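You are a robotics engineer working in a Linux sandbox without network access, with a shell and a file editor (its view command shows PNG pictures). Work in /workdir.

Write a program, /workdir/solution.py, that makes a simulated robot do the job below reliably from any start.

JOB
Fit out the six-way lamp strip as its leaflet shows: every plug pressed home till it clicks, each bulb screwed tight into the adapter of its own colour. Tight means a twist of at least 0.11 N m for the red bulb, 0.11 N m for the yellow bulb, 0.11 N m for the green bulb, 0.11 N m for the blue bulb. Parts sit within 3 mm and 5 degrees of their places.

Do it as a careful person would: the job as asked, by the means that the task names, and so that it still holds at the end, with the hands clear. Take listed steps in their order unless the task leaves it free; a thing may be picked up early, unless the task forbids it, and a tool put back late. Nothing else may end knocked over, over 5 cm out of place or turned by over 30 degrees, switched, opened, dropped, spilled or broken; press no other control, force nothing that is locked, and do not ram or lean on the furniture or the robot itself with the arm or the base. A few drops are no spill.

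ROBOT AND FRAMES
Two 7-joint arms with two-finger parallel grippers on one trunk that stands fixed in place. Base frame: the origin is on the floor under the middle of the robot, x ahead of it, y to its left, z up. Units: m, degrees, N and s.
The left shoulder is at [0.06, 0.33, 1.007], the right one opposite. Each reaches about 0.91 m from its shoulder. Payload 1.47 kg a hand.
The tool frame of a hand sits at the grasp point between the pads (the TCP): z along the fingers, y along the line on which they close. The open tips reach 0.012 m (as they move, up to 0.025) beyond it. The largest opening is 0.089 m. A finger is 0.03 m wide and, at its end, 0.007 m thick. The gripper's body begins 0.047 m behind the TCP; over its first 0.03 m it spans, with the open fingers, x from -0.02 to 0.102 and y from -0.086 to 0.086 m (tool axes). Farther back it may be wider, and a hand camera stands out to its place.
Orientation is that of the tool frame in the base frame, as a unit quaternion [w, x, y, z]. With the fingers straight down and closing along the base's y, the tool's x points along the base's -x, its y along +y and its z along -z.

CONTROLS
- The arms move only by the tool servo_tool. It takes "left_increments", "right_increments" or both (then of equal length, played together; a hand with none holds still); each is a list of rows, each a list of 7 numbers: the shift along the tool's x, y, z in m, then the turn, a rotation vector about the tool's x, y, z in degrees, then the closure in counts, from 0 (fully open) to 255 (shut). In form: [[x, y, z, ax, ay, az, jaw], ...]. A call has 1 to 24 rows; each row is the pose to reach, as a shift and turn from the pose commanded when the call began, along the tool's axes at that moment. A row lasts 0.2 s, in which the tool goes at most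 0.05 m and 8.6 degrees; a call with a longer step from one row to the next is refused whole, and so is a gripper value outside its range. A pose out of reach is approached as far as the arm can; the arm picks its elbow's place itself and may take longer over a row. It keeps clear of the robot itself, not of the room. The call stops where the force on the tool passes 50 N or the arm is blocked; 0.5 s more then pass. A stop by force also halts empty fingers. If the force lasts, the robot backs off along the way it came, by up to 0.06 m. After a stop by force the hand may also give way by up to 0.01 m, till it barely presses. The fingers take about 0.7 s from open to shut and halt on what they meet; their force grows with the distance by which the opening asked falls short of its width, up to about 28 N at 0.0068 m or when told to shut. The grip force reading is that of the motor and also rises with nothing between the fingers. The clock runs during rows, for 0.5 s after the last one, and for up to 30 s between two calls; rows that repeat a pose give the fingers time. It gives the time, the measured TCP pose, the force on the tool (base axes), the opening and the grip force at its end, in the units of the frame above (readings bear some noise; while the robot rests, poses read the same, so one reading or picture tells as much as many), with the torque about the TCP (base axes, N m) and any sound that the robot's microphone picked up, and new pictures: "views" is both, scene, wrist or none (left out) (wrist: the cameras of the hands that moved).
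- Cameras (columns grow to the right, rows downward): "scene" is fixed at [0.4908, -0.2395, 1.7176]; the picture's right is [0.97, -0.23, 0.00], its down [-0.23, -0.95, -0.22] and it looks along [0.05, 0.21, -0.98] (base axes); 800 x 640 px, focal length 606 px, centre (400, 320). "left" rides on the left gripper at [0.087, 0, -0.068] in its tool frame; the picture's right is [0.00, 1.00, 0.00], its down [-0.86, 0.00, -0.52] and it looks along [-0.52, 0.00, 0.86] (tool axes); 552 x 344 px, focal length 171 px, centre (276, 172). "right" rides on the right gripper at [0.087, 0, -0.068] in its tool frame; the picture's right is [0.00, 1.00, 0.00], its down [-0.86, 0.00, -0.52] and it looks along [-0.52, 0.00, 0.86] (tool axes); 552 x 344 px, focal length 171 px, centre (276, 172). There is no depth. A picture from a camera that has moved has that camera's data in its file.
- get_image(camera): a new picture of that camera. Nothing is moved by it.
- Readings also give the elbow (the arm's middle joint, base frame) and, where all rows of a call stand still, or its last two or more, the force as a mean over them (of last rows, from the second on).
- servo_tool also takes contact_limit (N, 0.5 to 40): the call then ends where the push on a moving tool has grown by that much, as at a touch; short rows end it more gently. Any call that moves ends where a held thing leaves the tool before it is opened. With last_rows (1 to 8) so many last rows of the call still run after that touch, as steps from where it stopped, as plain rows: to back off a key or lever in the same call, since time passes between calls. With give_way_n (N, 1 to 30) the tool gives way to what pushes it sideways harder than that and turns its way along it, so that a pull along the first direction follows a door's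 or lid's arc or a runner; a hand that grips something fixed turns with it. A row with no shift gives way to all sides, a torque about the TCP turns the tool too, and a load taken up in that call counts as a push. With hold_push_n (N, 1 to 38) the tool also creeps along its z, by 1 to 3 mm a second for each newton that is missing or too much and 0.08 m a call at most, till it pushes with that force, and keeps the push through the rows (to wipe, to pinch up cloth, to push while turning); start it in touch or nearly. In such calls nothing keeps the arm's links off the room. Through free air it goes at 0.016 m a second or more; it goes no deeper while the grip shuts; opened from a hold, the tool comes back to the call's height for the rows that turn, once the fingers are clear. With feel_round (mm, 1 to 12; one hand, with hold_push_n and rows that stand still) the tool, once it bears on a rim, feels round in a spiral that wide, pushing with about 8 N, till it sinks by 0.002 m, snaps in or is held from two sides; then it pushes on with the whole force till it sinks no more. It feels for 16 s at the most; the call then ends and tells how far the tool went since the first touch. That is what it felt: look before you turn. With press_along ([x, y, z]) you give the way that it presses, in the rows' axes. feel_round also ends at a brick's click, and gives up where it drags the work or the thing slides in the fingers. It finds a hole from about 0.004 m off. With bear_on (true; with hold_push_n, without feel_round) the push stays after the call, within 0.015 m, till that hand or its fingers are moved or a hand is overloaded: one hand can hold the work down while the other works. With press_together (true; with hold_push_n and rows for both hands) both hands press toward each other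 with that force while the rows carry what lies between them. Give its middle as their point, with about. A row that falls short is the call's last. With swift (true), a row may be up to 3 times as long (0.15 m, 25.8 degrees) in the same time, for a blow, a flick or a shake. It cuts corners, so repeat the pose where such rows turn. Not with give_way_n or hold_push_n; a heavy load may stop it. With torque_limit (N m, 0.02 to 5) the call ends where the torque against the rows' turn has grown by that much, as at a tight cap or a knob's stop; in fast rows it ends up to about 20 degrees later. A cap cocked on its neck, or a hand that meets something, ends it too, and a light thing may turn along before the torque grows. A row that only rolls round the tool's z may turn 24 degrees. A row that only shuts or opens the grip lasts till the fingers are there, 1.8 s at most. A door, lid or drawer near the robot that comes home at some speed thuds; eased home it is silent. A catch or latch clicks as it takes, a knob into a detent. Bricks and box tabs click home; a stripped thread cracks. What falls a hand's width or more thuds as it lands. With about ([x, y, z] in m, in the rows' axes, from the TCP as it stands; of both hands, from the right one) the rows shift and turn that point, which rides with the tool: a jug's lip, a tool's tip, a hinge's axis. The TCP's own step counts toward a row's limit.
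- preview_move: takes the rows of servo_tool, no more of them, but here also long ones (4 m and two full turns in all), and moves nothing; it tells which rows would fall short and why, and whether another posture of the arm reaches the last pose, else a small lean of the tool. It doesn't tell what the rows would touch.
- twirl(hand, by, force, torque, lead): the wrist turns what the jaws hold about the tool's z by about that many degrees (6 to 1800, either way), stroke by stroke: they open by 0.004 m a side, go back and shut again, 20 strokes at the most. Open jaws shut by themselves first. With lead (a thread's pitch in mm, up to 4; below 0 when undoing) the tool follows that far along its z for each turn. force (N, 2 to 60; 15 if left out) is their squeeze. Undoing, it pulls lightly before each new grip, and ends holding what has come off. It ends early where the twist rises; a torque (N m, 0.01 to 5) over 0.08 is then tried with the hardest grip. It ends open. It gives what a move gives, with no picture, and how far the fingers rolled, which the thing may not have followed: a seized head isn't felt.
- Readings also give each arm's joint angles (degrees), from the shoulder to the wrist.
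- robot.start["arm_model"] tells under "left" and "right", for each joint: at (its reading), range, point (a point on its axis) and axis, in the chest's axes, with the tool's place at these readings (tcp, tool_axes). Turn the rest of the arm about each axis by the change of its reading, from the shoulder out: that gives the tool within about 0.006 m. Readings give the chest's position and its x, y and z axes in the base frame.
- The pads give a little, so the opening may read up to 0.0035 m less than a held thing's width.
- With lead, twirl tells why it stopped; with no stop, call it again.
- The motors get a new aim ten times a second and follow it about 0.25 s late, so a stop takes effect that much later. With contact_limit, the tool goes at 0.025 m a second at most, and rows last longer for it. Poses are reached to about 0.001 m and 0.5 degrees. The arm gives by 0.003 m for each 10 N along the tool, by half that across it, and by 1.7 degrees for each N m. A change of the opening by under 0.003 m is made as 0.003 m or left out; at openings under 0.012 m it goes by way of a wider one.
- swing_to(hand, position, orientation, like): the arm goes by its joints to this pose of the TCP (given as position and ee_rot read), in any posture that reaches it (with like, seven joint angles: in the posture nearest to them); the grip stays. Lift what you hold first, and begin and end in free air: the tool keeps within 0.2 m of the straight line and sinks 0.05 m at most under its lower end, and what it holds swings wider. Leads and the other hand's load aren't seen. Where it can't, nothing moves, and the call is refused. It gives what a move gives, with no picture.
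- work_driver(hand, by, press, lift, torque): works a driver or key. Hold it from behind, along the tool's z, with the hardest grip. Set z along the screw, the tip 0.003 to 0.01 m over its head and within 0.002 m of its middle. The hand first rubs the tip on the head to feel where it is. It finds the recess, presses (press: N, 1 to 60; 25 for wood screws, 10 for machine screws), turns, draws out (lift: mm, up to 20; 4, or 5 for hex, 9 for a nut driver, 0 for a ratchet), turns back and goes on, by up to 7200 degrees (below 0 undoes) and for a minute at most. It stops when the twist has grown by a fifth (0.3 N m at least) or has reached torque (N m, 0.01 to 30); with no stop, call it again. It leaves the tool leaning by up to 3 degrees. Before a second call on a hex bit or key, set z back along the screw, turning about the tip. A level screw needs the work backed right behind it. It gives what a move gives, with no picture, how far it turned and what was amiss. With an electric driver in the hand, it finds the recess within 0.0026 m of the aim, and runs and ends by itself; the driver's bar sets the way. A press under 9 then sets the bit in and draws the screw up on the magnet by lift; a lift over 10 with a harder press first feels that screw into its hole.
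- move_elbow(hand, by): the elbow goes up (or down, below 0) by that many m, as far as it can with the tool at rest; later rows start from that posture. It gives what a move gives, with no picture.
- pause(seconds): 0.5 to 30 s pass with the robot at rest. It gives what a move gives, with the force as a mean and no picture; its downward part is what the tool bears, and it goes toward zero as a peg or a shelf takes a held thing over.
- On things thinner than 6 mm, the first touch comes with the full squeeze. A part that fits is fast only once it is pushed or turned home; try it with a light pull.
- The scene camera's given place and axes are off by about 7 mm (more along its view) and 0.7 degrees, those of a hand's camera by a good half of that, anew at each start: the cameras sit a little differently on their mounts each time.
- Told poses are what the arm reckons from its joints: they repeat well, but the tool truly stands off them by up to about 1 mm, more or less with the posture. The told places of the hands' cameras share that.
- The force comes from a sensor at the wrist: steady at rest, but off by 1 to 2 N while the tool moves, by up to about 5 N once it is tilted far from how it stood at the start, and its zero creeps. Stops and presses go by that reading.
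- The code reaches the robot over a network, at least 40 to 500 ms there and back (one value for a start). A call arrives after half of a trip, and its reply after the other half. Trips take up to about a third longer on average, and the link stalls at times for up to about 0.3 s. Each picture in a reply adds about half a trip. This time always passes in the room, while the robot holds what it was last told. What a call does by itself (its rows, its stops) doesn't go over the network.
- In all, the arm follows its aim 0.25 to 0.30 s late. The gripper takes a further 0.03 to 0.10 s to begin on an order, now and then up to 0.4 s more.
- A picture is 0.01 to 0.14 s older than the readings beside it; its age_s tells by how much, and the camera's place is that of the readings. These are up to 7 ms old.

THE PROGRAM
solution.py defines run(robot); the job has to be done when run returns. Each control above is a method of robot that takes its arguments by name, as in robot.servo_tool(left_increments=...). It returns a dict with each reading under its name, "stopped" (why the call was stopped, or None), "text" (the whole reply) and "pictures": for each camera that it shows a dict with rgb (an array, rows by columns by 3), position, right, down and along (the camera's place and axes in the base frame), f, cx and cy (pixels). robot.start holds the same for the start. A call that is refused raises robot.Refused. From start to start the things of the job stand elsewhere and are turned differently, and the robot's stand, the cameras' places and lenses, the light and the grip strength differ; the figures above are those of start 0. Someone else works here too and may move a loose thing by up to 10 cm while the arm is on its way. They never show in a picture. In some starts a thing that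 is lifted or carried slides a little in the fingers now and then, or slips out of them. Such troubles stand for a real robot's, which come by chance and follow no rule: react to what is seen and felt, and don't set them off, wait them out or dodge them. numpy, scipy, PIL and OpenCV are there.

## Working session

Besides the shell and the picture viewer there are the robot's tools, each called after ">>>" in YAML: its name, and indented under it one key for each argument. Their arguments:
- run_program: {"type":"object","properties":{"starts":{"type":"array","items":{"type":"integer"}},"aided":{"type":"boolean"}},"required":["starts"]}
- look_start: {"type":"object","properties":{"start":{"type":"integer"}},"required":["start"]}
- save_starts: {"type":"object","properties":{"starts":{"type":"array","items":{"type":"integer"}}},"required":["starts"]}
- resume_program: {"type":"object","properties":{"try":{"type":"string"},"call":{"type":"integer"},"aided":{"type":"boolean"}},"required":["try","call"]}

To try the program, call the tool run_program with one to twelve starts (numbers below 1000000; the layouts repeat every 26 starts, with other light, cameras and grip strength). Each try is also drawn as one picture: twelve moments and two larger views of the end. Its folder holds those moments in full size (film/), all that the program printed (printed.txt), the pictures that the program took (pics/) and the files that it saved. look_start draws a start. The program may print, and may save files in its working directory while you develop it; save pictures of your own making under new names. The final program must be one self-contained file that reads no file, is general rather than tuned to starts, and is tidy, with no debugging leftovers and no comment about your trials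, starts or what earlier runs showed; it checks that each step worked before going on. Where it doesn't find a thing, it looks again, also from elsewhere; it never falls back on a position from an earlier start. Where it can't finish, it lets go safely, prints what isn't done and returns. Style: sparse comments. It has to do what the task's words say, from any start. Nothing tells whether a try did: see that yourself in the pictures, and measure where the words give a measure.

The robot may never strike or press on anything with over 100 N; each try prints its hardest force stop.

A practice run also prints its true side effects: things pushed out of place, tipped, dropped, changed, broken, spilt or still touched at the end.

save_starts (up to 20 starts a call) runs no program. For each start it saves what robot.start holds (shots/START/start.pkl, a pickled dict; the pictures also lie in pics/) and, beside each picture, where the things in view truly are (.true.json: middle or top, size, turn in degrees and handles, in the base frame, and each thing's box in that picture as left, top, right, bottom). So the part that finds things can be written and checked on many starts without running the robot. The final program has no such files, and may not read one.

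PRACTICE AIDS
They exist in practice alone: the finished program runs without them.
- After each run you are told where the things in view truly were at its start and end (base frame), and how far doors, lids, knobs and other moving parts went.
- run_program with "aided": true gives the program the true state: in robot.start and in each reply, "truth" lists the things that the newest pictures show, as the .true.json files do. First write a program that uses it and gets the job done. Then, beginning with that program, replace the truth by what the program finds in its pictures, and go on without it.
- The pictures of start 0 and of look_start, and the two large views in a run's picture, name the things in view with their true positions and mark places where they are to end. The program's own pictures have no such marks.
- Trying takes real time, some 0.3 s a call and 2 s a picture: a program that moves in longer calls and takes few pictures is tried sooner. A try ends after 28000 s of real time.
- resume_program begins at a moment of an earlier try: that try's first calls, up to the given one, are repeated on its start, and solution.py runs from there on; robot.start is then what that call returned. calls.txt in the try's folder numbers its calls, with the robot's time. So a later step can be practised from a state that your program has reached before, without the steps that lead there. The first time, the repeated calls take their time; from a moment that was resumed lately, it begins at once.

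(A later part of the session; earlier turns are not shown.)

```bash
cd /workdir && ls -la . src exp && cat src/a_geom.py src/b_solids.py
```

```text
.:
total 112
drwxr-xr-x  9 agent agent  4096 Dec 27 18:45 .
drwxr-xr-x 22 root  root   4096 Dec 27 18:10 ..
-rw-r--r--  1 agent agent   276 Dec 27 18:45 build.py
drwxr-xr-x  2 agent agent  4096 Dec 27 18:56 exp
-rw-r--r--  1 agent agent 30918 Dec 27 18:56 lib.py
-rw-r--r--  1 agent agent   310 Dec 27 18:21 mont.py
drwxr-xr-x  2 agent agent  4096 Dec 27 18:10 pics
drwxr-xr-x  7 agent agent  4096 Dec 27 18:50 runs
drwxr-xr-x 34 agent agent  4096 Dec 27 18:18 shots
-rw-r--r--  1 agent agent 30918 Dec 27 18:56 solution.py
drwxr-xr-x  2 agent agent  4096 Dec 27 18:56 src
drwxr-xr-x  3 agent agent  4096 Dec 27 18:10 start0
drwxr-xr-x  2 agent agent  4096 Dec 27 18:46 tmp

exp:
total 60
drwxr-xr-x 2 agent agent 4096 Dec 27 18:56 .
drwxr-xr-x 9 agent agent 4096 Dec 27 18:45 ..
-rw-r--r-- 1 agent agent 3667 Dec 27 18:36 ba.py
-rw-r--r-- 1 agent agent 4332 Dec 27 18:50 base.py
-rw-r--r-- 1 agent agent 1306 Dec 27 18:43 col.py
-rw-r--r-- 1 agent agent 1032 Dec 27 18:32 e2.py
-rw-r--r-- 1 agent agent  831 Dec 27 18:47 e3.py
-rw-r--r-- 1 agent agent 1186 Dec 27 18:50 e4.py
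-rw-r--r-- 1 agent agent  338 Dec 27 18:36 meas.py
-rw-r--r-- 1 agent agent 2833 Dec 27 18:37 meas2.py
-rw-r--r-- 1 agent agent 1357 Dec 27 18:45 t1.py
-rw-r--r-- 1 agent agent 2175 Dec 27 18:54 t2.py
-rw-r--r-- 1 agent agent 1808 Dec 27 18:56 t3.py
-rw-r--r-- 1 agent agent 1830 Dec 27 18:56 t4.py

src:
total 48
drwxr-xr-x 2 agent agent  4096 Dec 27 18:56 .
drwxr-xr-x 9 agent agent  4096 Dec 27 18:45 ..
-rw-r--r-- 1 agent agent  2676 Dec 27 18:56 a_geom.py
-rw-r--r-- 1 agent agent  8441 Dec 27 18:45 b_solids.py
-rw-r--r-- 1 agent agent 11253 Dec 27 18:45 c_vision.py
-rw-r--r-- 1 agent agent  8542 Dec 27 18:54 d_parts.py
"""Fit out the six-way lamp strip: night lights, adapters, then the bulbs, in the leaflet's order."""
import cv2
import numpy as np
from scipy.ndimage import map_coordinates
from scipy.optimize import least_squares
from scipy.spatial.transform import Rotation

MM = 1e-3
EX, EY, EZ = np.eye(3)

# The kit's measures. Rack and strip frames: origin mid top face, x along, y toward the leaflet.
RACK_HALF, RACK_HEIGHT = np.array([204, 67.5]) * MM, 25 * MM
HOLES = np.array([[x, y, 0] for y in (-40, 40) for x in (-86, 86)]) * MM
SLOTS = np.array([[x, y, 0] for y in (-40, 40) for x in (-172, 0, 172)]) * MM
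HOLE_RADIUS, SLOT_HALF = 13.55 * MM, np.array([12, 2.6]) * MM
STRIP_HALF, STRIP_HEIGHT = np.array([196, 27]) * MM, 49.5 * MM
SOCKETS = np.array([[64 * (i - 2.5), 0, 0] for i in range(6)]) * MM
SOCKET_RADIUS, SOCKET_DEPTH, SOCKET_TURN = 19.2 * MM, 17 * MM, 45.0
PIN_SPREAD, PIN_LENGTH, PIN_HOLE_RADIUS = 9.5 * MM, 19 * MM, 2.45 * MM
BULB_SINK = 18 * MM


def unit(v):
    v = np.asarray(v, float)
    return v / np.maximum(np.linalg.norm(v, axis=-1, keepdims=True), 1e-12)


def dot(a, b):
    return (a * b).sum(-1)


def turn(axis, degrees):
    return Rotation.from_rotvec(np.radians(degrees) * unit(axis)).as_matrix()


def spin(vector):
    return Rotation.from_rotvec(vector).as_matrix()


def heading(degrees):
    a = np.radians(degrees)
    return np.stack([np.cos(a), np.sin(a), 0 * a], -1)


def bearing(v):
    return np.degrees(np.arctan2(v[1], v[0]))


def wrap(degrees, period=360):
    return (degrees + period / 2) % period - period / 2


def angle_between(a, b):
    return np.degrees(np.arccos(np.clip(dot(unit(a), unit(b)), -1, 1)))


class Pose:
    def __init__(self, p, R=np.eye(3)):
        self.p, self.R = np.array(p, float), np.array(R, float)

    def __matmul__(self, other):
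        return Pose(self.at(other.p), self.R @ other.R)

    def at(self, points):
        return np.asarray(points) @ self.R.T + self.p

    def local(self, points):
        return (np.asarray(points) - self.p) @ self.R

    def inverse(self):
        return Pose(-self.p @ self.R, self.R.T)

    def shifted(self, by):
        return Pose(self.p + by, self.R)

    def nudged(self, x):
        return self @ Pose(x[:3], spin(x[3:6]))

    @property
    def z(self):
        return self.R[:, 2]


def level(x, y, z, yaw):
    return Pose([x, y, z], turn(EZ, yaw))


def along(p, axis, side=EX):
    """The pose at p whose z is the axis and whose x is nearest to side."""
    z = unit(axis)
    if abs(unit(side) @ z) > 0.99:
        side = np.cross(z, EY if abs(z[1]) < 0.7 else EX)
    x = unit(side - (side @ z) * z)
    return Pose(p, np.c_[x, np.cross(z, x), z])
# ---------------------------------------------------------------- solids

class Box:
    def __init__(self, frame, low, high):
        low, high = np.minimum(low, high), np.maximum(low, high)
        self.pose, self.half = frame @ Pose((low + high) / 2), (high - low) / 2
        self.centre, self.size = self.pose.p, np.linalg.norm(self.half)

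    def distance(self, points):
        d = np.abs(self.pose.local(points)) - self.half
        return np.linalg.norm(np.maximum(d, 0), axis=-1) + np.minimum(d.max(-1), 0)

    def skin(self, step):
        ticks = [np.linspace(-1, 1, int(np.ceil(2 * h / step)) + 1) for h in self.half]
        grid = np.stack(np.meshgrid(*ticks), -1).reshape(-1, 3)
        return self.pose.at(grid[np.abs(grid).max(1) == 1] * self.half)


def arc(h, half_height, radius, first, last, steps, paint):
    return [(h + half_height * np.sin(a), radius * np.cos(a), paint)
            for a in np.radians(np.linspace(first, last, steps))]


class Shape:
    """A turned body. Its profile lists (height, radius, paint of the face that follows), in mm."""

    def __init__(self, profile, grip, radius, pins):
        self.corners = np.array([c[:2] for c in profile]) * MM
        self.paints = [c[2] for c in profile[:-1]]
        self.grip, self.radius, self.pins = grip * MM, radius * MM, pins
        self.top = self.corners[:, 0].max()
        self.foot = -PIN_LENGTH if pins else 0.0
        rings = []
        for i, (a, b) in enumerate(zip(self.corners, self.corners[1:])):
            dh, dr = unit(b - a)
            for t in np.linspace(0, 1, 1 + int(np.ceil(np.linalg.norm(b - a) / (3 * MM)))):
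                rings.append([*(a + t * (b - a)), -dr, dh, i])
        h, r, nh, nr, face = np.array(rings).T
        self.face = face.astype(int)
        self.ring_paint = np.array(self.paints)[self.face]
        self.out = heading(np.arange(48) * 7.5)
        self.points = r[:, None, None] * self.out + h[:, None, None] * EZ
        self.normals = nr[:, None, None] * self.out + nh[:, None, None] * EZ
        self.table = self._distance_table()

    def _distance_table(self):
        h, r = np.mgrid[-60:140:0.5, 0:80:0.5] * MM
        spot = np.stack([h, r], -1)
        pieces = list(zip(self.corners, self.corners[1:]))
        table, crossings = np.full(h.shape, np.inf), np.zeros(h.shape, int)
        for a, b in pieces:
            t = np.clip((spot - a) @ (b - a) / ((b - a) @ (b - a)), 0, 1)
            table = np.minimum(table, np.linalg.norm(spot - a - t[..., None] * (b - a), axis=-1))
            if a[0] != b[0]:
                wall = a[1] + (h - a[0]) * (b[1] - a[1]) / (b[0] - a[0])
                crossings += ((a[0] > h) != (b[0] > h)) & (wall > r)
        return np.where(crossings % 2, -table, table)

    def distance(self, points):
        h, r = points[..., 2] / MM, np.hypot(points[..., 0], points[..., 1]) / MM
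        i, j = np.clip(h, -60, 139), np.minimum(r, 79)
        return self.table[np.rint(2 * i + 120).astype(int), np.rint(2 * j).astype(int)] + np.hypot(h - i, r - j) * MM

    def outline(self, eye):
        """Edges seen from eye (own frame): points, normals of their planes of sight, paints within."""
        P, N, paint = self.points, self.normals, np.repeat(self.ring_paint[:, None], 48, 1)
        facing = dot(N, unit(eye - P))
        found = []
        for shift in ((0, -1), (-1, 0)):
            P2, N2, facing2, paint2 = (np.roll(a, shift, (0, 1)) for a in (P, N, facing, paint))
            rim = (facing * facing2 < 0) & (np.hypot(P[..., 0], P[..., 1]) > 3 * MM)
            if shift[0]:
                joint = (np.diff(self.face, append=self.face[-1]) > 0)[:, None]
                rim &= joint
                seam = joint & (paint != paint2) & (facing > 0.1) & (facing2 > 0.1)
                seam &= (paint == "colour") | (paint2 == "colour")
                tangent = np.broadcast_to(np.cross(EZ, self.out), P.shape)[seam]
                away = np.where(paint[seam] == "colour", 1, -1)[:, None]
                found.append((P[seam], away * unit(np.cross(eye - P[seam], tangent)),
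                              np.full(seam.sum(), "colour")))
            t = (facing[rim] / (facing[rim] - facing2[rim]))[:, None]
            found.append((P[rim] + t * (P2[rim] - P[rim]), unit(N[rim] + t * (N2[rim] - N[rim])),
                          np.where(facing[rim] > 0, paint[rim], paint2[rim])))
        points, normals, paints = (np.concatenate(a) for a in zip(*found))
        keep = np.unique(np.rint(points / (2.5 * MM)), axis=0, return_index=True)[1]
        return points[keep], normals[keep], paints[keep]


SHAPES = {
    "night light": Shape([(0, 0, "pale"), (0, 18, "pale"), (20, 18, "pale"), (20, 23.5, "pale")]
                         + arc(40, 14, 23.5, 0, 90, 8, "colour"), grip=30, radius=23.5, pins=True),
    "adapter": Shape([(0, 0, "dark"), (0, 18, "dark"), (20, 18, "colour"), (20, 20.5, "colour"),
                      (62, 20.5, "colour"), (62, 14.5, "bore"), (40, 14.5, "bore"), (40, 0, "bore")],
                     grip=41, radius=20.5, pins=True),
    "bulb": Shape([(0, 0, "pale"), (0, 11, "pale"), (2, 13, "pale"), (19, 13, "colour"), (34, 14.5, "colour")]
                  + arc(53.5, 22.5, 22.5, -42, 90, 13, "colour"), grip=53.5, radius=22.5, pins=False),
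}


class Part:
    """A part of the kit. Its pose has z from foot to top and, for a plug, x from pin to pin."""

    def __init__(self, kind, colour, pose=None):
        self.kind, self.colour, self.shape, self.pose = kind, colour, SHAPES[kind], pose
        self.name = kind if kind == "night light" else f"{colour} {kind}"
        self.size = 0.06
        self.score = 0.0

    def moved(self, pose):
        return Part(self.kind, self.colour, pose)

    @property
    def centre(self):
        return self.pose.at(self.shape.grip * EZ)

    @property
    def upright(self):
        return self.pose.z[2] > 0.9

    def distance(self, points):
        return self.shape.distance(self.pose.local(points))


def tip_reach(gap):
    return 0.012 - 0.042 + np.sqrt(0.055 ** 2 - (0.0355 - (0.0888 - gap) / 2) ** 2)


def gripper_boxes(tool, gap):
    g, tip = gap / 2 / MM, tip_reach(gap) / MM
    spans = [((-26, -54, -90), (26, 54, -45)), ((-36, -52, -155), (36, 52, -90)),
             ((-59, -26, -121), (-33, 26, -81)), ((-38, -57, -186), (38, 38, -155)),
             ((36, -6, -130), (72, 6, -92)), ((70, -15, -100), (105, 15, -48))]
    fingers = [((-15.5, g, tip - 45), (15.5, g + 8, tip)), ((-9, g + 8, tip - 45), (9, g + 15.5, tip - 12)),
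               ((-11, g, tip - 58), (11, g + 21, tip - 38)), ((-11, g - 8, tip - 68), (11, g + 35, tip - 52)),
               ((-7, 40, -80), (7, 60 + 0.6 * g, tip - 64))]
    spans += [(np.multiply(a, [1, s, 1]), np.multiply(b, [1, s, 1])) for s in (-1, 1) for a, b in fingers]
    return [Box(tool, np.multiply(a, MM), np.multiply(b, MM)) for a, b in spans]


class Bench:
    """The fixed things, placed by the rack and the strip."""

    def __init__(self, rack, strip):
        self.rack, self.strip = rack, strip

    @property
    def table(self):
        return self.rack.p[2] - RACK_HEIGHT

    def fixtures(self):
        rack, strip = RACK_HALF, STRIP_HALF
        return [Box(self.rack, np.r_[-rack, -RACK_HEIGHT], np.r_[rack, 0]),
                Box(self.strip, np.r_[-strip, -STRIP_HEIGHT], np.r_[strip, 0])]

    def edges(self):
        """Rims of holes and sockets: points, tangents, the way from dark to bright, and on which fixture."""
        rims = []
        pins = [s + k * PIN_SPREAD * heading(SOCKET_TURN) - SOCKET_DEPTH * EZ for s in SOCKETS for k in (-1, 1)]
        for frame, which, centres, radius, count in ((self.rack, 0, HOLES, HOLE_RADIUS, 20),
                                                     (self.strip, 1, SOCKETS, SOCKET_RADIUS, 24),
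                                                     (self.strip, 1, pins, PIN_HOLE_RADIUS, 6)):
            out = heading(np.arange(count) * 360 / count)
            rims += [(frame.at(c + radius * out), out @ frame.R.T, np.full(count, which)) for c in centres]
        out = np.array([EX, -EX] + 3 * [EY] + 3 * [-EY])
        spots = out * np.r_[SLOT_HALF, 0] + np.outer([0, 0, -8, 0, 8, -8, 0, 8], EX) * MM
        rims += [(self.rack.at(c + spots), out @ self.rack.R.T, np.zeros(8, int)) for c in SLOTS]
        points, out, which = (np.concatenate(a) for a in zip(*rims))
        return points, np.cross(EZ, out), out, which
```

```bash
cd /workdir && cat src/c_vision.py src/d_parts.py
```

```text
# ---------------------------------------------------------------- vision

# Per colour: the mix of r, g, b that tells it, and the share of brightness from which it counts.
COLOURS = {"red": ((1, -0.8, -0.2), 0.34, 0.50), "yellow": ((0.5, 0.5, -1), 0.36, 0.48),
           "green": ((-0.6, 1, -0.4), 0.14, 0.27), "blue": ((-0.4, -0.6, 1), 0.24, 0.36),
           "lilac": ((1.5, -3, 1.5), 0.04, 0.09)}
DARK = np.full(3, -1 / 3)


def ramp(x, low, high):
    return np.clip((x - low) / (high - low), 0, 1)


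class View:
    def __init__(self, picture, camera, mount=np.zeros(6), screens=()):
        axes = np.c_[picture["right"], picture["down"], picture["along"]]
        self.told = Pose(picture["position"], Rotation.from_matrix(axes).as_matrix())
        self.pose = self.told.nudged(mount)
        self.camera, self.screens = camera, list(screens)
        self.f, self.middle = picture["f"], np.array([picture["cx"], picture["cy"]]) - 0.5
        rgb = cv2.GaussianBlur(np.asarray(picture["rgb"], np.float32), (0, 0), 0.6)
        high, low = rgb.max(2), rgb.min(2)
        grey = rgb[(high > 70) & (high < 235) & (high - low < 0.25 * high)]
        self.rgb = rgb * (150 / np.median(grey, 0) if len(grey) > 500 else 1)
        self.masks = {}

    def project(self, points):
        c = self.pose.local(points)
        return self.middle + self.f * c[..., :2] / np.maximum(c[..., 2:], 1e-3)

    def cast(self, pixels, height):
        rays = np.insert((np.asarray(pixels) - self.middle) / self.f, 2, 1, -1) @ self.pose.R.T
        return self.pose.p + rays * (height - self.pose.p[2]) / np.minimum(rays[..., 2:], -1e-3)

    def sample(self, image, pixels):
        flat = pixels.reshape(-1, 2).T[::-1]
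        planes = image.reshape(*image.shape[:2], -1)
        values = [map_coordinates(planes[..., k], flat, order=1) for k in range(planes.shape[2])]
        return np.stack(values, -1).reshape(pixels.shape[:-1] + image.shape[2:])

    def mask(self, name):
        if name not in self.masks:
            r, g, b = cv2.GaussianBlur(self.rgb, (0, 0), 0.6).transpose(2, 0, 1)
            high, low = np.maximum(np.maximum(r, g), b), np.minimum(np.minimum(r, g), b)
            plain = 1 - ramp((high - low) / (high + 25), 0.14, 0.26)
            if name == "wood":
                m = ramp(np.minimum(r - g, g - b) / (high + 10), 0.05, 0.10) * (1 - self.mask("yellow"))
            elif name == "dark":
                m = plain * (1 - ramp(high, 75, 115))
            elif name == "pale":
                m = plain * ramp(high, 130, 200)
            else:
                lead = {"red": r - np.maximum(g, b), "yellow": np.minimum(r, g) - b, "green": g - np.maximum(r, b),
                        "blue": b - np.maximum(r, g), "lilac": np.minimum(r, b) - g}[name]
                m = ramp(lead / (high + 10), *COLOURS[name][1:]) * ramp(high, 40, 65)
            self.masks[name] = m.astype(np.float32)
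        return self.masks[name]

    def sees(self, points, solids=(), margin=3):
        pixels = self.project(points)
        seen = (pixels > margin).all(-1) & (pixels < 2 * self.middle - margin).all(-1)
        rays = unit(self.pose.p - points)
        for solid, slack in [(s, -0.7 * MM) for s in solids] + [(s, 1.5 * MM) for s in self.screens]:
            reach = dot(solid.centre - points, rays)
            miss = np.linalg.norm(points + np.maximum(reach, 0)[:, None] * rays - solid.centre, axis=1)
            near = np.flatnonzero(seen & (miss < solid.size))
            if len(near):
                limit = np.linalg.norm(self.pose.p - points[near], axis=1) - 0.035
                step = np.maximum(reach[near] - solid.size, 2 * MM)
                for _ in range(24):
                    d = solid.distance(points[near] + np.minimum(step, limit)[:, None] * rays[near])
                    seen[near[d < slack]] = False
                    step += np.maximum(d - slack, 1.5 * MM)
        return seen

    def edges(self, points, normals, cues, reach):
        """Look across each expected edge. Gives pixels per metre of shift, the offset found, and whether found."""
        flat = (normals @ self.pose.R)[:, :2]
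        length = np.linalg.norm(flat, axis=1, keepdims=True)
        gain = normals * self.f / (self.pose.local(points)[:, 2:] * length)
        steps = np.arange(-np.ceil(reach) - 1, np.ceil(reach) + 1.1, 0.5)
        colours = self.sample(self.rgb, self.project(points)[:, None] + steps[:, None] * (flat / length)[:, None])
        fall, steps = colours[:, :-3] - colours[:, 3:], steps[:-3] + 0.75
        strength = np.where(cues.any(1)[:, None], dot(fall, cues[:, None]), np.abs(fall).mean(2))
        a, b, c = strength[:, :-2], strength[:, 1:-1], strength[:, 2:]
        peaks = np.where((b >= a) & (b > c), b, 0)
        k = (peaks / (1 + (steps[1:-1] / reach) ** 2)).argmax(1)
        a, b, c, peak = (s[np.arange(len(k)), k] for s in (a, b, c, peaks))
        offset = steps[k + 1] + 0.25 * (a - c) / np.minimum(a - 2 * b + c, -1e-6)
        return gain, offset, peak > 9

    def plan(self, name, frame, half, step):
        """A mask as it would look from straight above, on the plane of a level frame."""
        x, y = np.meshgrid(*(np.arange(-h, h + step / 2, step) for h in half))
        pixels = self.project(frame.at(np.stack([x, y, 0 * x], -1))).astype(np.float32)
        return cv2.remap(self.mask(name), pixels, None, cv2.INTER_LINEAR)


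def twist_rows(points, gain, frame):
    """How offsets change as the points shift and turn with a frame, in its own axes."""
    return np.c_[gain @ frame.R, np.cross(points - frame.p, gain) @ frame.R]


def robust_solve(rows, offsets, prior_rows, prior_offsets, scale, noise=1.0):
    x = np.zeros(rows.shape[1])
    for k in range(6):
        weight = 1 / (1 + ((offsets - rows @ x) / (scale * max(1, 3 - k))) ** 2) / noise ** 2
        x = np.linalg.solve(rows.T @ (rows * weight[:, None]) + prior_rows.T @ prior_rows,
                            rows.T @ (weight * offsets) + prior_rows.T @ prior_offsets)
    return x


def bench_edges(view, bench, parts, reach):
    points, tangents, out, which = bench.edges()
    rays = view.pose.p - points
    normals = unit(np.cross(tangents, rays))
    normals *= np.sign(dot(normals, out))[:, None]
    depth = np.maximum(bench.strip.p[2] - points[:, 2], 0) * which
    at_rim = bench.strip.local(points + rays * (depth / rays[:, 2])[:, None])
    in_well = np.linalg.norm(at_rim[:, None] - SOCKETS, axis=2).min(1) < SOCKET_RADIUS - 1.5 * MM
    seen = view.sees(points, parts, reach + 3) & (in_well | (depth < MM)) & (unit(rays)[:, 2] > 0.45)
    points, which = points[seen], which[seen]
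    gain, offset, found = view.edges(points, normals[seen], np.tile(DARK, (len(points), 1)), reach)
    return points[found], gain[found], offset[found], which[found]


def find_bench(view):
    """The rack as a wooden oblong and the strip as a row of wells beside it, or None."""
    step, best = 0.004, (0, None)
    blobs = cv2.morphologyEx((view.mask("wood") > 0.5).astype(np.uint8), cv2.MORPH_OPEN, np.ones((7, 7)))
    outlines = sorted(cv2.findContours(blobs, cv2.RETR_EXTERNAL, cv2.CHAIN_APPROX_SIMPLE)[0], key=cv2.contourArea)
    for outline in outlines[-2:]:
        rough = view.pose.p[2] - 1.0
        (x, y), (w, h), yaw = cv2.minAreaRect(view.cast(outline[:, 0], rough)[:, :2].astype(np.float32))
        spot, yaw = np.array([x, y, rough]), yaw + 90 * (h > w)
        for scale in 2 * RACK_HALF[0] / max(w, h) * np.arange(0.9, 1.25, 0.02):
            for by in np.arange(-8, 8.1, 1):
                frame = level(*(view.pose.p + scale * (spot - view.pose.p)), yaw + by)
                wood = view.plan("wood", frame, RACK_HALF + 0.1, step) - 0.5
                stencil = np.pad(np.ones(np.rint(2 * RACK_HALF[::-1] / step).astype(int)), 4, constant_values=-1)
                _, score, _, at = cv2.minMaxLoc(cv2.matchTemplate(wood, stencil.astype(np.float32), cv2.TM_CCORR))
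                if score > best[0]:
                    shift = (np.array(at) + (np.array(stencil.shape[::-1]) - 1) / 2) * step - RACK_HALF - 0.1
                    best = (score, frame @ Pose(np.r_[shift, 0]))
    if best[1] is None:
        return None
    rack, best = best[1], (0, None)
    ring = heading(np.arange(12) * 30)
    inner, outer = (np.concatenate([s + r * ring for s in SOCKETS]) for r in (0.015, 0.0235))
    shifts = np.array([[x, y, STRIP_HEIGHT - RACK_HEIGHT] for x in np.arange(-0.08, 0.08, 0.003)
                       for y in np.arange(0.12, 0.26, 0.003)])
    light = view.rgb.mean(2)
    for flip in (0, 180):
        frame = rack @ level(0, 0, 0, flip)
        for by in np.arange(-6, 6.1, 1.5):
            dim, bright = (view.sample(light, view.project(frame.at(shifts[:, None] + p @ turn(EZ, by).T)))
                           for p in (inner, outer))
            score = np.clip(bright - dim, -40, 40).mean(1)
            if score.max() > best[0]:
                best = (score.max(), Bench(frame, frame @ level(*shifts[score.argmax()], by)))
    if best[0] < 22:
        return None
    return fit_bench([view], best[1], {view.camera: np.zeros(6)}, reaches=(5, 4, 3, 2, 2), held=True)[0]


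def fit_bench(views, bench, mounts, parts=(), reaches=(9, 7, 5, 3, 2, 1.5, 1.5), held=False):
    """Fit rack, strip and the cameras' mounting errors to the rims in all views."""
    cameras = sorted({v.camera for v in views})
    spread = [1, 1, 1, 1] * 2
    for camera in cameras:
        spread += [1e-5] * 6 if held else [0.008] * 3 + [0.012] * 3 if camera == "scene" else [0.003] * 3 + [0.006] * 3
    spread = np.array(spread + ([1e-5] * 6 if held else [0.0005] * 3 + [0.0012] * 3) * len(views))
    state = np.zeros(len(spread))
    state[8:8 + 6 * len(cameras)] = np.concatenate([mounts[c] for c in cameras])
    frames = [bench.rack, bench.strip]
    for reach in reaches:
        rows, offsets = [], []
        for i, view in enumerate(views):
            mount, own = 8 + 6 * cameras.index(view.camera), 8 + 6 * (len(cameras) + i)
            view.pose = view.told.nudged(state[mount:mount + 6] + state[own:own + 6])
            points, gain, offset, which = bench_edges(view, Bench(*frames), parts, reach)
            block = np.zeros((len(points), len(state)))
            for k, frame in enumerate(frames):
                block[:, 4 * k:4 * k + 4] = twist_rows(points, gain, frame)[:, [0, 1, 2, 5]] * (which == k)[:, None]
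            block[:, mount:mount + 6] = block[:, own:own + 6] = -twist_rows(points, gain, view.pose)
            rows.append(block)
            offsets.append(offset)
        same_table = np.zeros(len(state))
        same_table[[2, 6]] = -1, 1
        misfit = STRIP_HEIGHT - RACK_HEIGHT - (frames[1].p[2] - frames[0].p[2])
        offsets = np.concatenate(offsets)
        x = robust_solve(np.vstack(rows), offsets, np.vstack([np.diag(1 / spread), same_table / 3e-4]),
                         np.r_[-state / spread, misfit / 3e-4], max(0.4, reach / 4))
        frames = [f @ level(*x[4 * k:4 * k + 3], np.degrees(x[4 * k + 3])) for k, f in enumerate(frames)]
        state[8:] += x[8:]
    fitted = {c: state[8 + 6 * k:14 + 6 * k] for k, c in enumerate(cameras)}
    return Bench(*frames), {**mounts, **fitted}, int((np.abs(offsets) < 0.7).sum()), state
def stencil(view, part):
    """The part as it would show: masks of its colour, its foot and a margin round the colour, and their corner."""
    shape = part.shape
    pixels = view.project(part.pose.at(shape.points[:, ::2]))
    scale = view.f / max(view.pose.local(part.centre)[2], 0.02)
    margin = int(np.ceil(0.004 * scale))
    corner = np.floor(pixels.min((0, 1))).astype(int) - margin - 1
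    size = np.ceil(pixels.max((0, 1))).astype(int) + margin + 2 - corner
    if size.max() > 400:
        return None
    eye = part.pose.local(view.pose.p)
    canvas = np.zeros(size[::-1], np.uint8)
    faces = [i for i, paint in enumerate(shape.paints) if paint != "bore"]
    for i in sorted(faces, key=lambda i: -abs(shape.corners[i:i + 2, 0].mean() - eye[2])):
        hull = cv2.convexHull(np.rint(8 * (pixels[shape.face == i].reshape(-1, 2) - corner)).astype(np.int32))
        cv2.fillConvexPoly(canvas, hull, 1 if shape.paints[i] == "colour" else 2, shift=3)
    if "bore" in shape.paints and eye[2] > shape.top:
        mouth = pixels[shape.ring_paint == "bore"][0]
        cv2.fillConvexPoly(canvas, np.rint(8 * (mouth - corner)).astype(np.int32), 3, shift=3)
    colour = canvas == 1
    disc = cv2.getStructuringElement(cv2.MORPH_ELLIPSE, (2 * margin + 1,) * 2)
    around = (cv2.dilate(colour.astype(np.uint8), disc) > 0) & ~colour
    if part.colour == "yellow":
        around &= canvas != 3
    return colour, canvas == 2, around, corner


def cutout(image, corner, size):
    return cv2.warpAffine(image, np.float32([[1, 0, -corner[0]], [0, 1, -corner[1]]]), tuple(map(int, size)),
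                          flags=cv2.INTER_NEAREST)


def likeness(view, part, slide=0.0):
    """How well the picture shows the part (1 at best), and its pose after sliding it level by up to slide."""
    drawn = stencil(view, part)
    if drawn is None or drawn[0].sum() < 20:
        return -1.0, part.pose
    colour, foot, around, corner = drawn
    reach = int(round(slide * view.f / view.pose.local(part.centre)[2]))
    window = (corner - reach, np.array(colour.shape[::-1]) + 2 * reach)
    tint, body = (cutout(view.mask(name), *window) for name in (part.colour, part.shape.paints[0]))
    share = {"night light": 0.4, "adapter": 0.25, "bulb": 0.0}[part.kind] * min(1, 3 * foot.sum() / colour.sum())
    weights = (1 - share) * (1.5 * colour / colour.sum() - 0.8 * around / around.sum())
    score = cv2.matchTemplate(tint, weights.astype(np.float32), cv2.TM_CCORR) - 0.5 * (1 - share)
    if share:
        score += cv2.matchTemplate(body, (share * foot / foot.sum()).astype(np.float32), cv2.TM_CCORR)
    _, best, _, at = cv2.minMaxLoc(score)
    spot = view.cast(view.project(part.centre) + np.array(at) - reach, part.centre[2])
    return best, part.pose.shifted(spot - part.centre)


def part_edges(view, part, solids, reach):
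    points, normals, paints = part.shape.outline(part.pose.local(view.pose.p))
    points, normals = part.pose.at(points), normals @ part.pose.R.T
    seen = view.sees(points, [part, *solids], reach + 2) & (paints != "bore")
    cues = np.where((paints == "colour")[:, None], COLOURS[part.colour][0], 0)
    gain, offset, found = view.edges(points[seen], normals[seen], cues[seen], reach)
    return points[seen], gain, offset, found, paints[seen]


def fit_part(views, part, spread, solids=(), reaches=(4, 3, 2, 1.5), axes=None):
    """Fit a part to its edges. spread: how far it may shift and turn about its grip point, along axes."""
    start = pivot = Pose(part.centre, np.eye(3) if axes is None else axes)
    inside, spread = pivot.inverse() @ part.pose, np.array(spread, float)
    state = np.zeros(6)
    for reach in reaches:
        fitted = part.moved(pivot @ inside)
        points, gain, offset, found, paints = (
            np.concatenate(a) for a in zip(*(part_edges(v, fitted, solids, reach) for v in views)))
        if found.sum() < 12:
            break
        rows = twist_rows(points[found], gain[found], Pose(pivot.p, start.R))
        noise = np.where(paints[found] == "colour", 1.0, 1.6)
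        state += robust_solve(rows, offset[found], np.diag(1 / spread), -state / spread, max(0.5, reach / 4), noise)
        pivot = start.nudged(state)
    fitted = part.moved(pivot @ inside)
    fitted.score = (found & (np.abs(offset) < 1)).sum() / max(len(found), 30)
    return fitted


def resting_spread(part):
    if part.upright:
        return np.array([0.003, 0.003, 0.001, 0.05, 0.05, 1e-4])
    return np.array([0.02, 0.02, 0.002, 0.06, 0.06, 0.5])


def laid(kind, colour, centre, yaw):
    axis = heading(yaw) + (0.2 * EZ if kind == "bulb" else 0)
    return Part(kind, colour, along(centre - SHAPES[kind].grip * unit(axis), axis, np.cross(EZ, axis)))


def stood(kind, colour, site, bench):
    return Part(kind, colour, bench.rack @ Pose(site - (BULB_SINK if kind == "bulb" else 0) * EZ))


def candidates(view, kind, colour, bench, solids=(), near=None, within=0.0):
    """Likely places of a part in a picture, best first: lying on table or rack, or standing in the rack."""
    shape, guesses = SHAPES[kind], []

    def in_range(spot):
        x, y, _ = bench.rack.local(spot)
        return abs(x) < 0.5 and -0.16 < y < 0.27 and (near is None or np.linalg.norm((spot - near)[:2]) < within)

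    depth = cv2.distanceTransform((view.mask(colour) > 0.5).astype(np.uint8), cv2.DIST_L2, 5)
    for _ in range(14):
        _, inner, _, pixel = cv2.minMaxLoc(depth)
        spot = view.cast(pixel, bench.table + shape.radius)
        scale = view.f / max(view.pose.local(spot)[2], 0.02)
        cv2.circle(depth, pixel, int(max(1.6 * inner, 0.028 * scale)), 0, -1)
        if inner < 2 or inner / scale < (0.003 if colour == "lilac" else 0.011):
            continue
        for floor in (bench.table, bench.rack.p[2]):
            spot = view.cast(pixel, floor + shape.radius)
            off_rack = (np.abs(bench.rack.local(spot)[:2]) - RACK_HALF).max()
            if in_range(spot) and (off_rack > -0.005 if floor == bench.table else off_rack < 0.005):
                back = 0.015 if kind == "night light" else 0
                tries = [likeness(view, laid(kind, colour, spot - back * heading(yaw), yaw), 0.014)
                         for yaw in range(0, 360, 15)]
                scores = np.array([t[0] for t in tries])
                peaks = (scores >= np.roll(scores, 1)) & (scores > np.roll(scores, -1))
                guesses += [tries[i] for i in np.flatnonzero(peaks & (scores > max(0.3, scores.max() - 0.2)))]
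    for site in np.vstack([HOLES, SLOTS]) if shape.pins else HOLES:
        part = stood(kind, colour, site, bench)
        if in_range(part.centre):
            guesses.append(likeness(view, part, 0.002))
    found = []
    for score, pose in sorted(guesses, key=lambda g: -g[0])[:8]:
        if score > 0.3:
            part = Part(kind, colour, pose)
            part = fit_part([view], part, resting_spread(part), [*bench.fixtures(), *solids])
            part.score = 0.65 * likeness(view, part)[0] + 0.35 * part.score
            found.append(part)
    return sorted(found, key=lambda p: -p.score)


def pin_turn(views, part, solids=()):
    """Turn a plug's pose so that its x runs from pin to pin; also gives how clearly the pins show."""
    turns = np.arange(0, 180, 3.0)
    heights = -np.linspace(0.15, 0.85, 6) * PIN_LENGTH
    spots = (PIN_SPREAD * np.array([1, -1])[:, None, None] * heading(turns)[:, None, None] + heights[:, None] * EZ)
    points = part.pose.at(spots.reshape(-1, 3))
    total, count = np.zeros(len(turns)), np.zeros(len(turns))
    for view in views:
        across = unit(np.cross(part.pose.z, view.pose.p - points))
        light = view.sample(view.rgb, view.project(points[:, None] + np.arange(-4, 4.1)[:, None] * MM * across[:, None]))
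        light = light.min(2)
        core, left, right = light[:, 3:6].mean(1), light[:, :2].mean(1), light[:, 7:].mean(1)
        ridge = np.maximum(core - np.maximum(left, right), 0.5 * (np.minimum(left, right) - core))
        seen = view.sees(points, [part, *solids]).reshape(len(turns), -1)
        total += (np.tanh(np.maximum(ridge, 0) / 40).reshape(len(turns), -1) * seen).sum(1)
        count += seen.sum(1)
    score = total / (count + 4)
    best = score.argmax()
    near = np.abs(wrap(turns - turns[best], 180)) < 25
    weight = np.maximum(score - 0.75 * score[best], 0) * near + 1e-9 * near
    angle = turns[best] + (weight @ wrap(turns - turns[best], 180)) / weight.sum()
    return part.pose @ level(0, 0, 0, angle), score[best] - score[~near].max()
```

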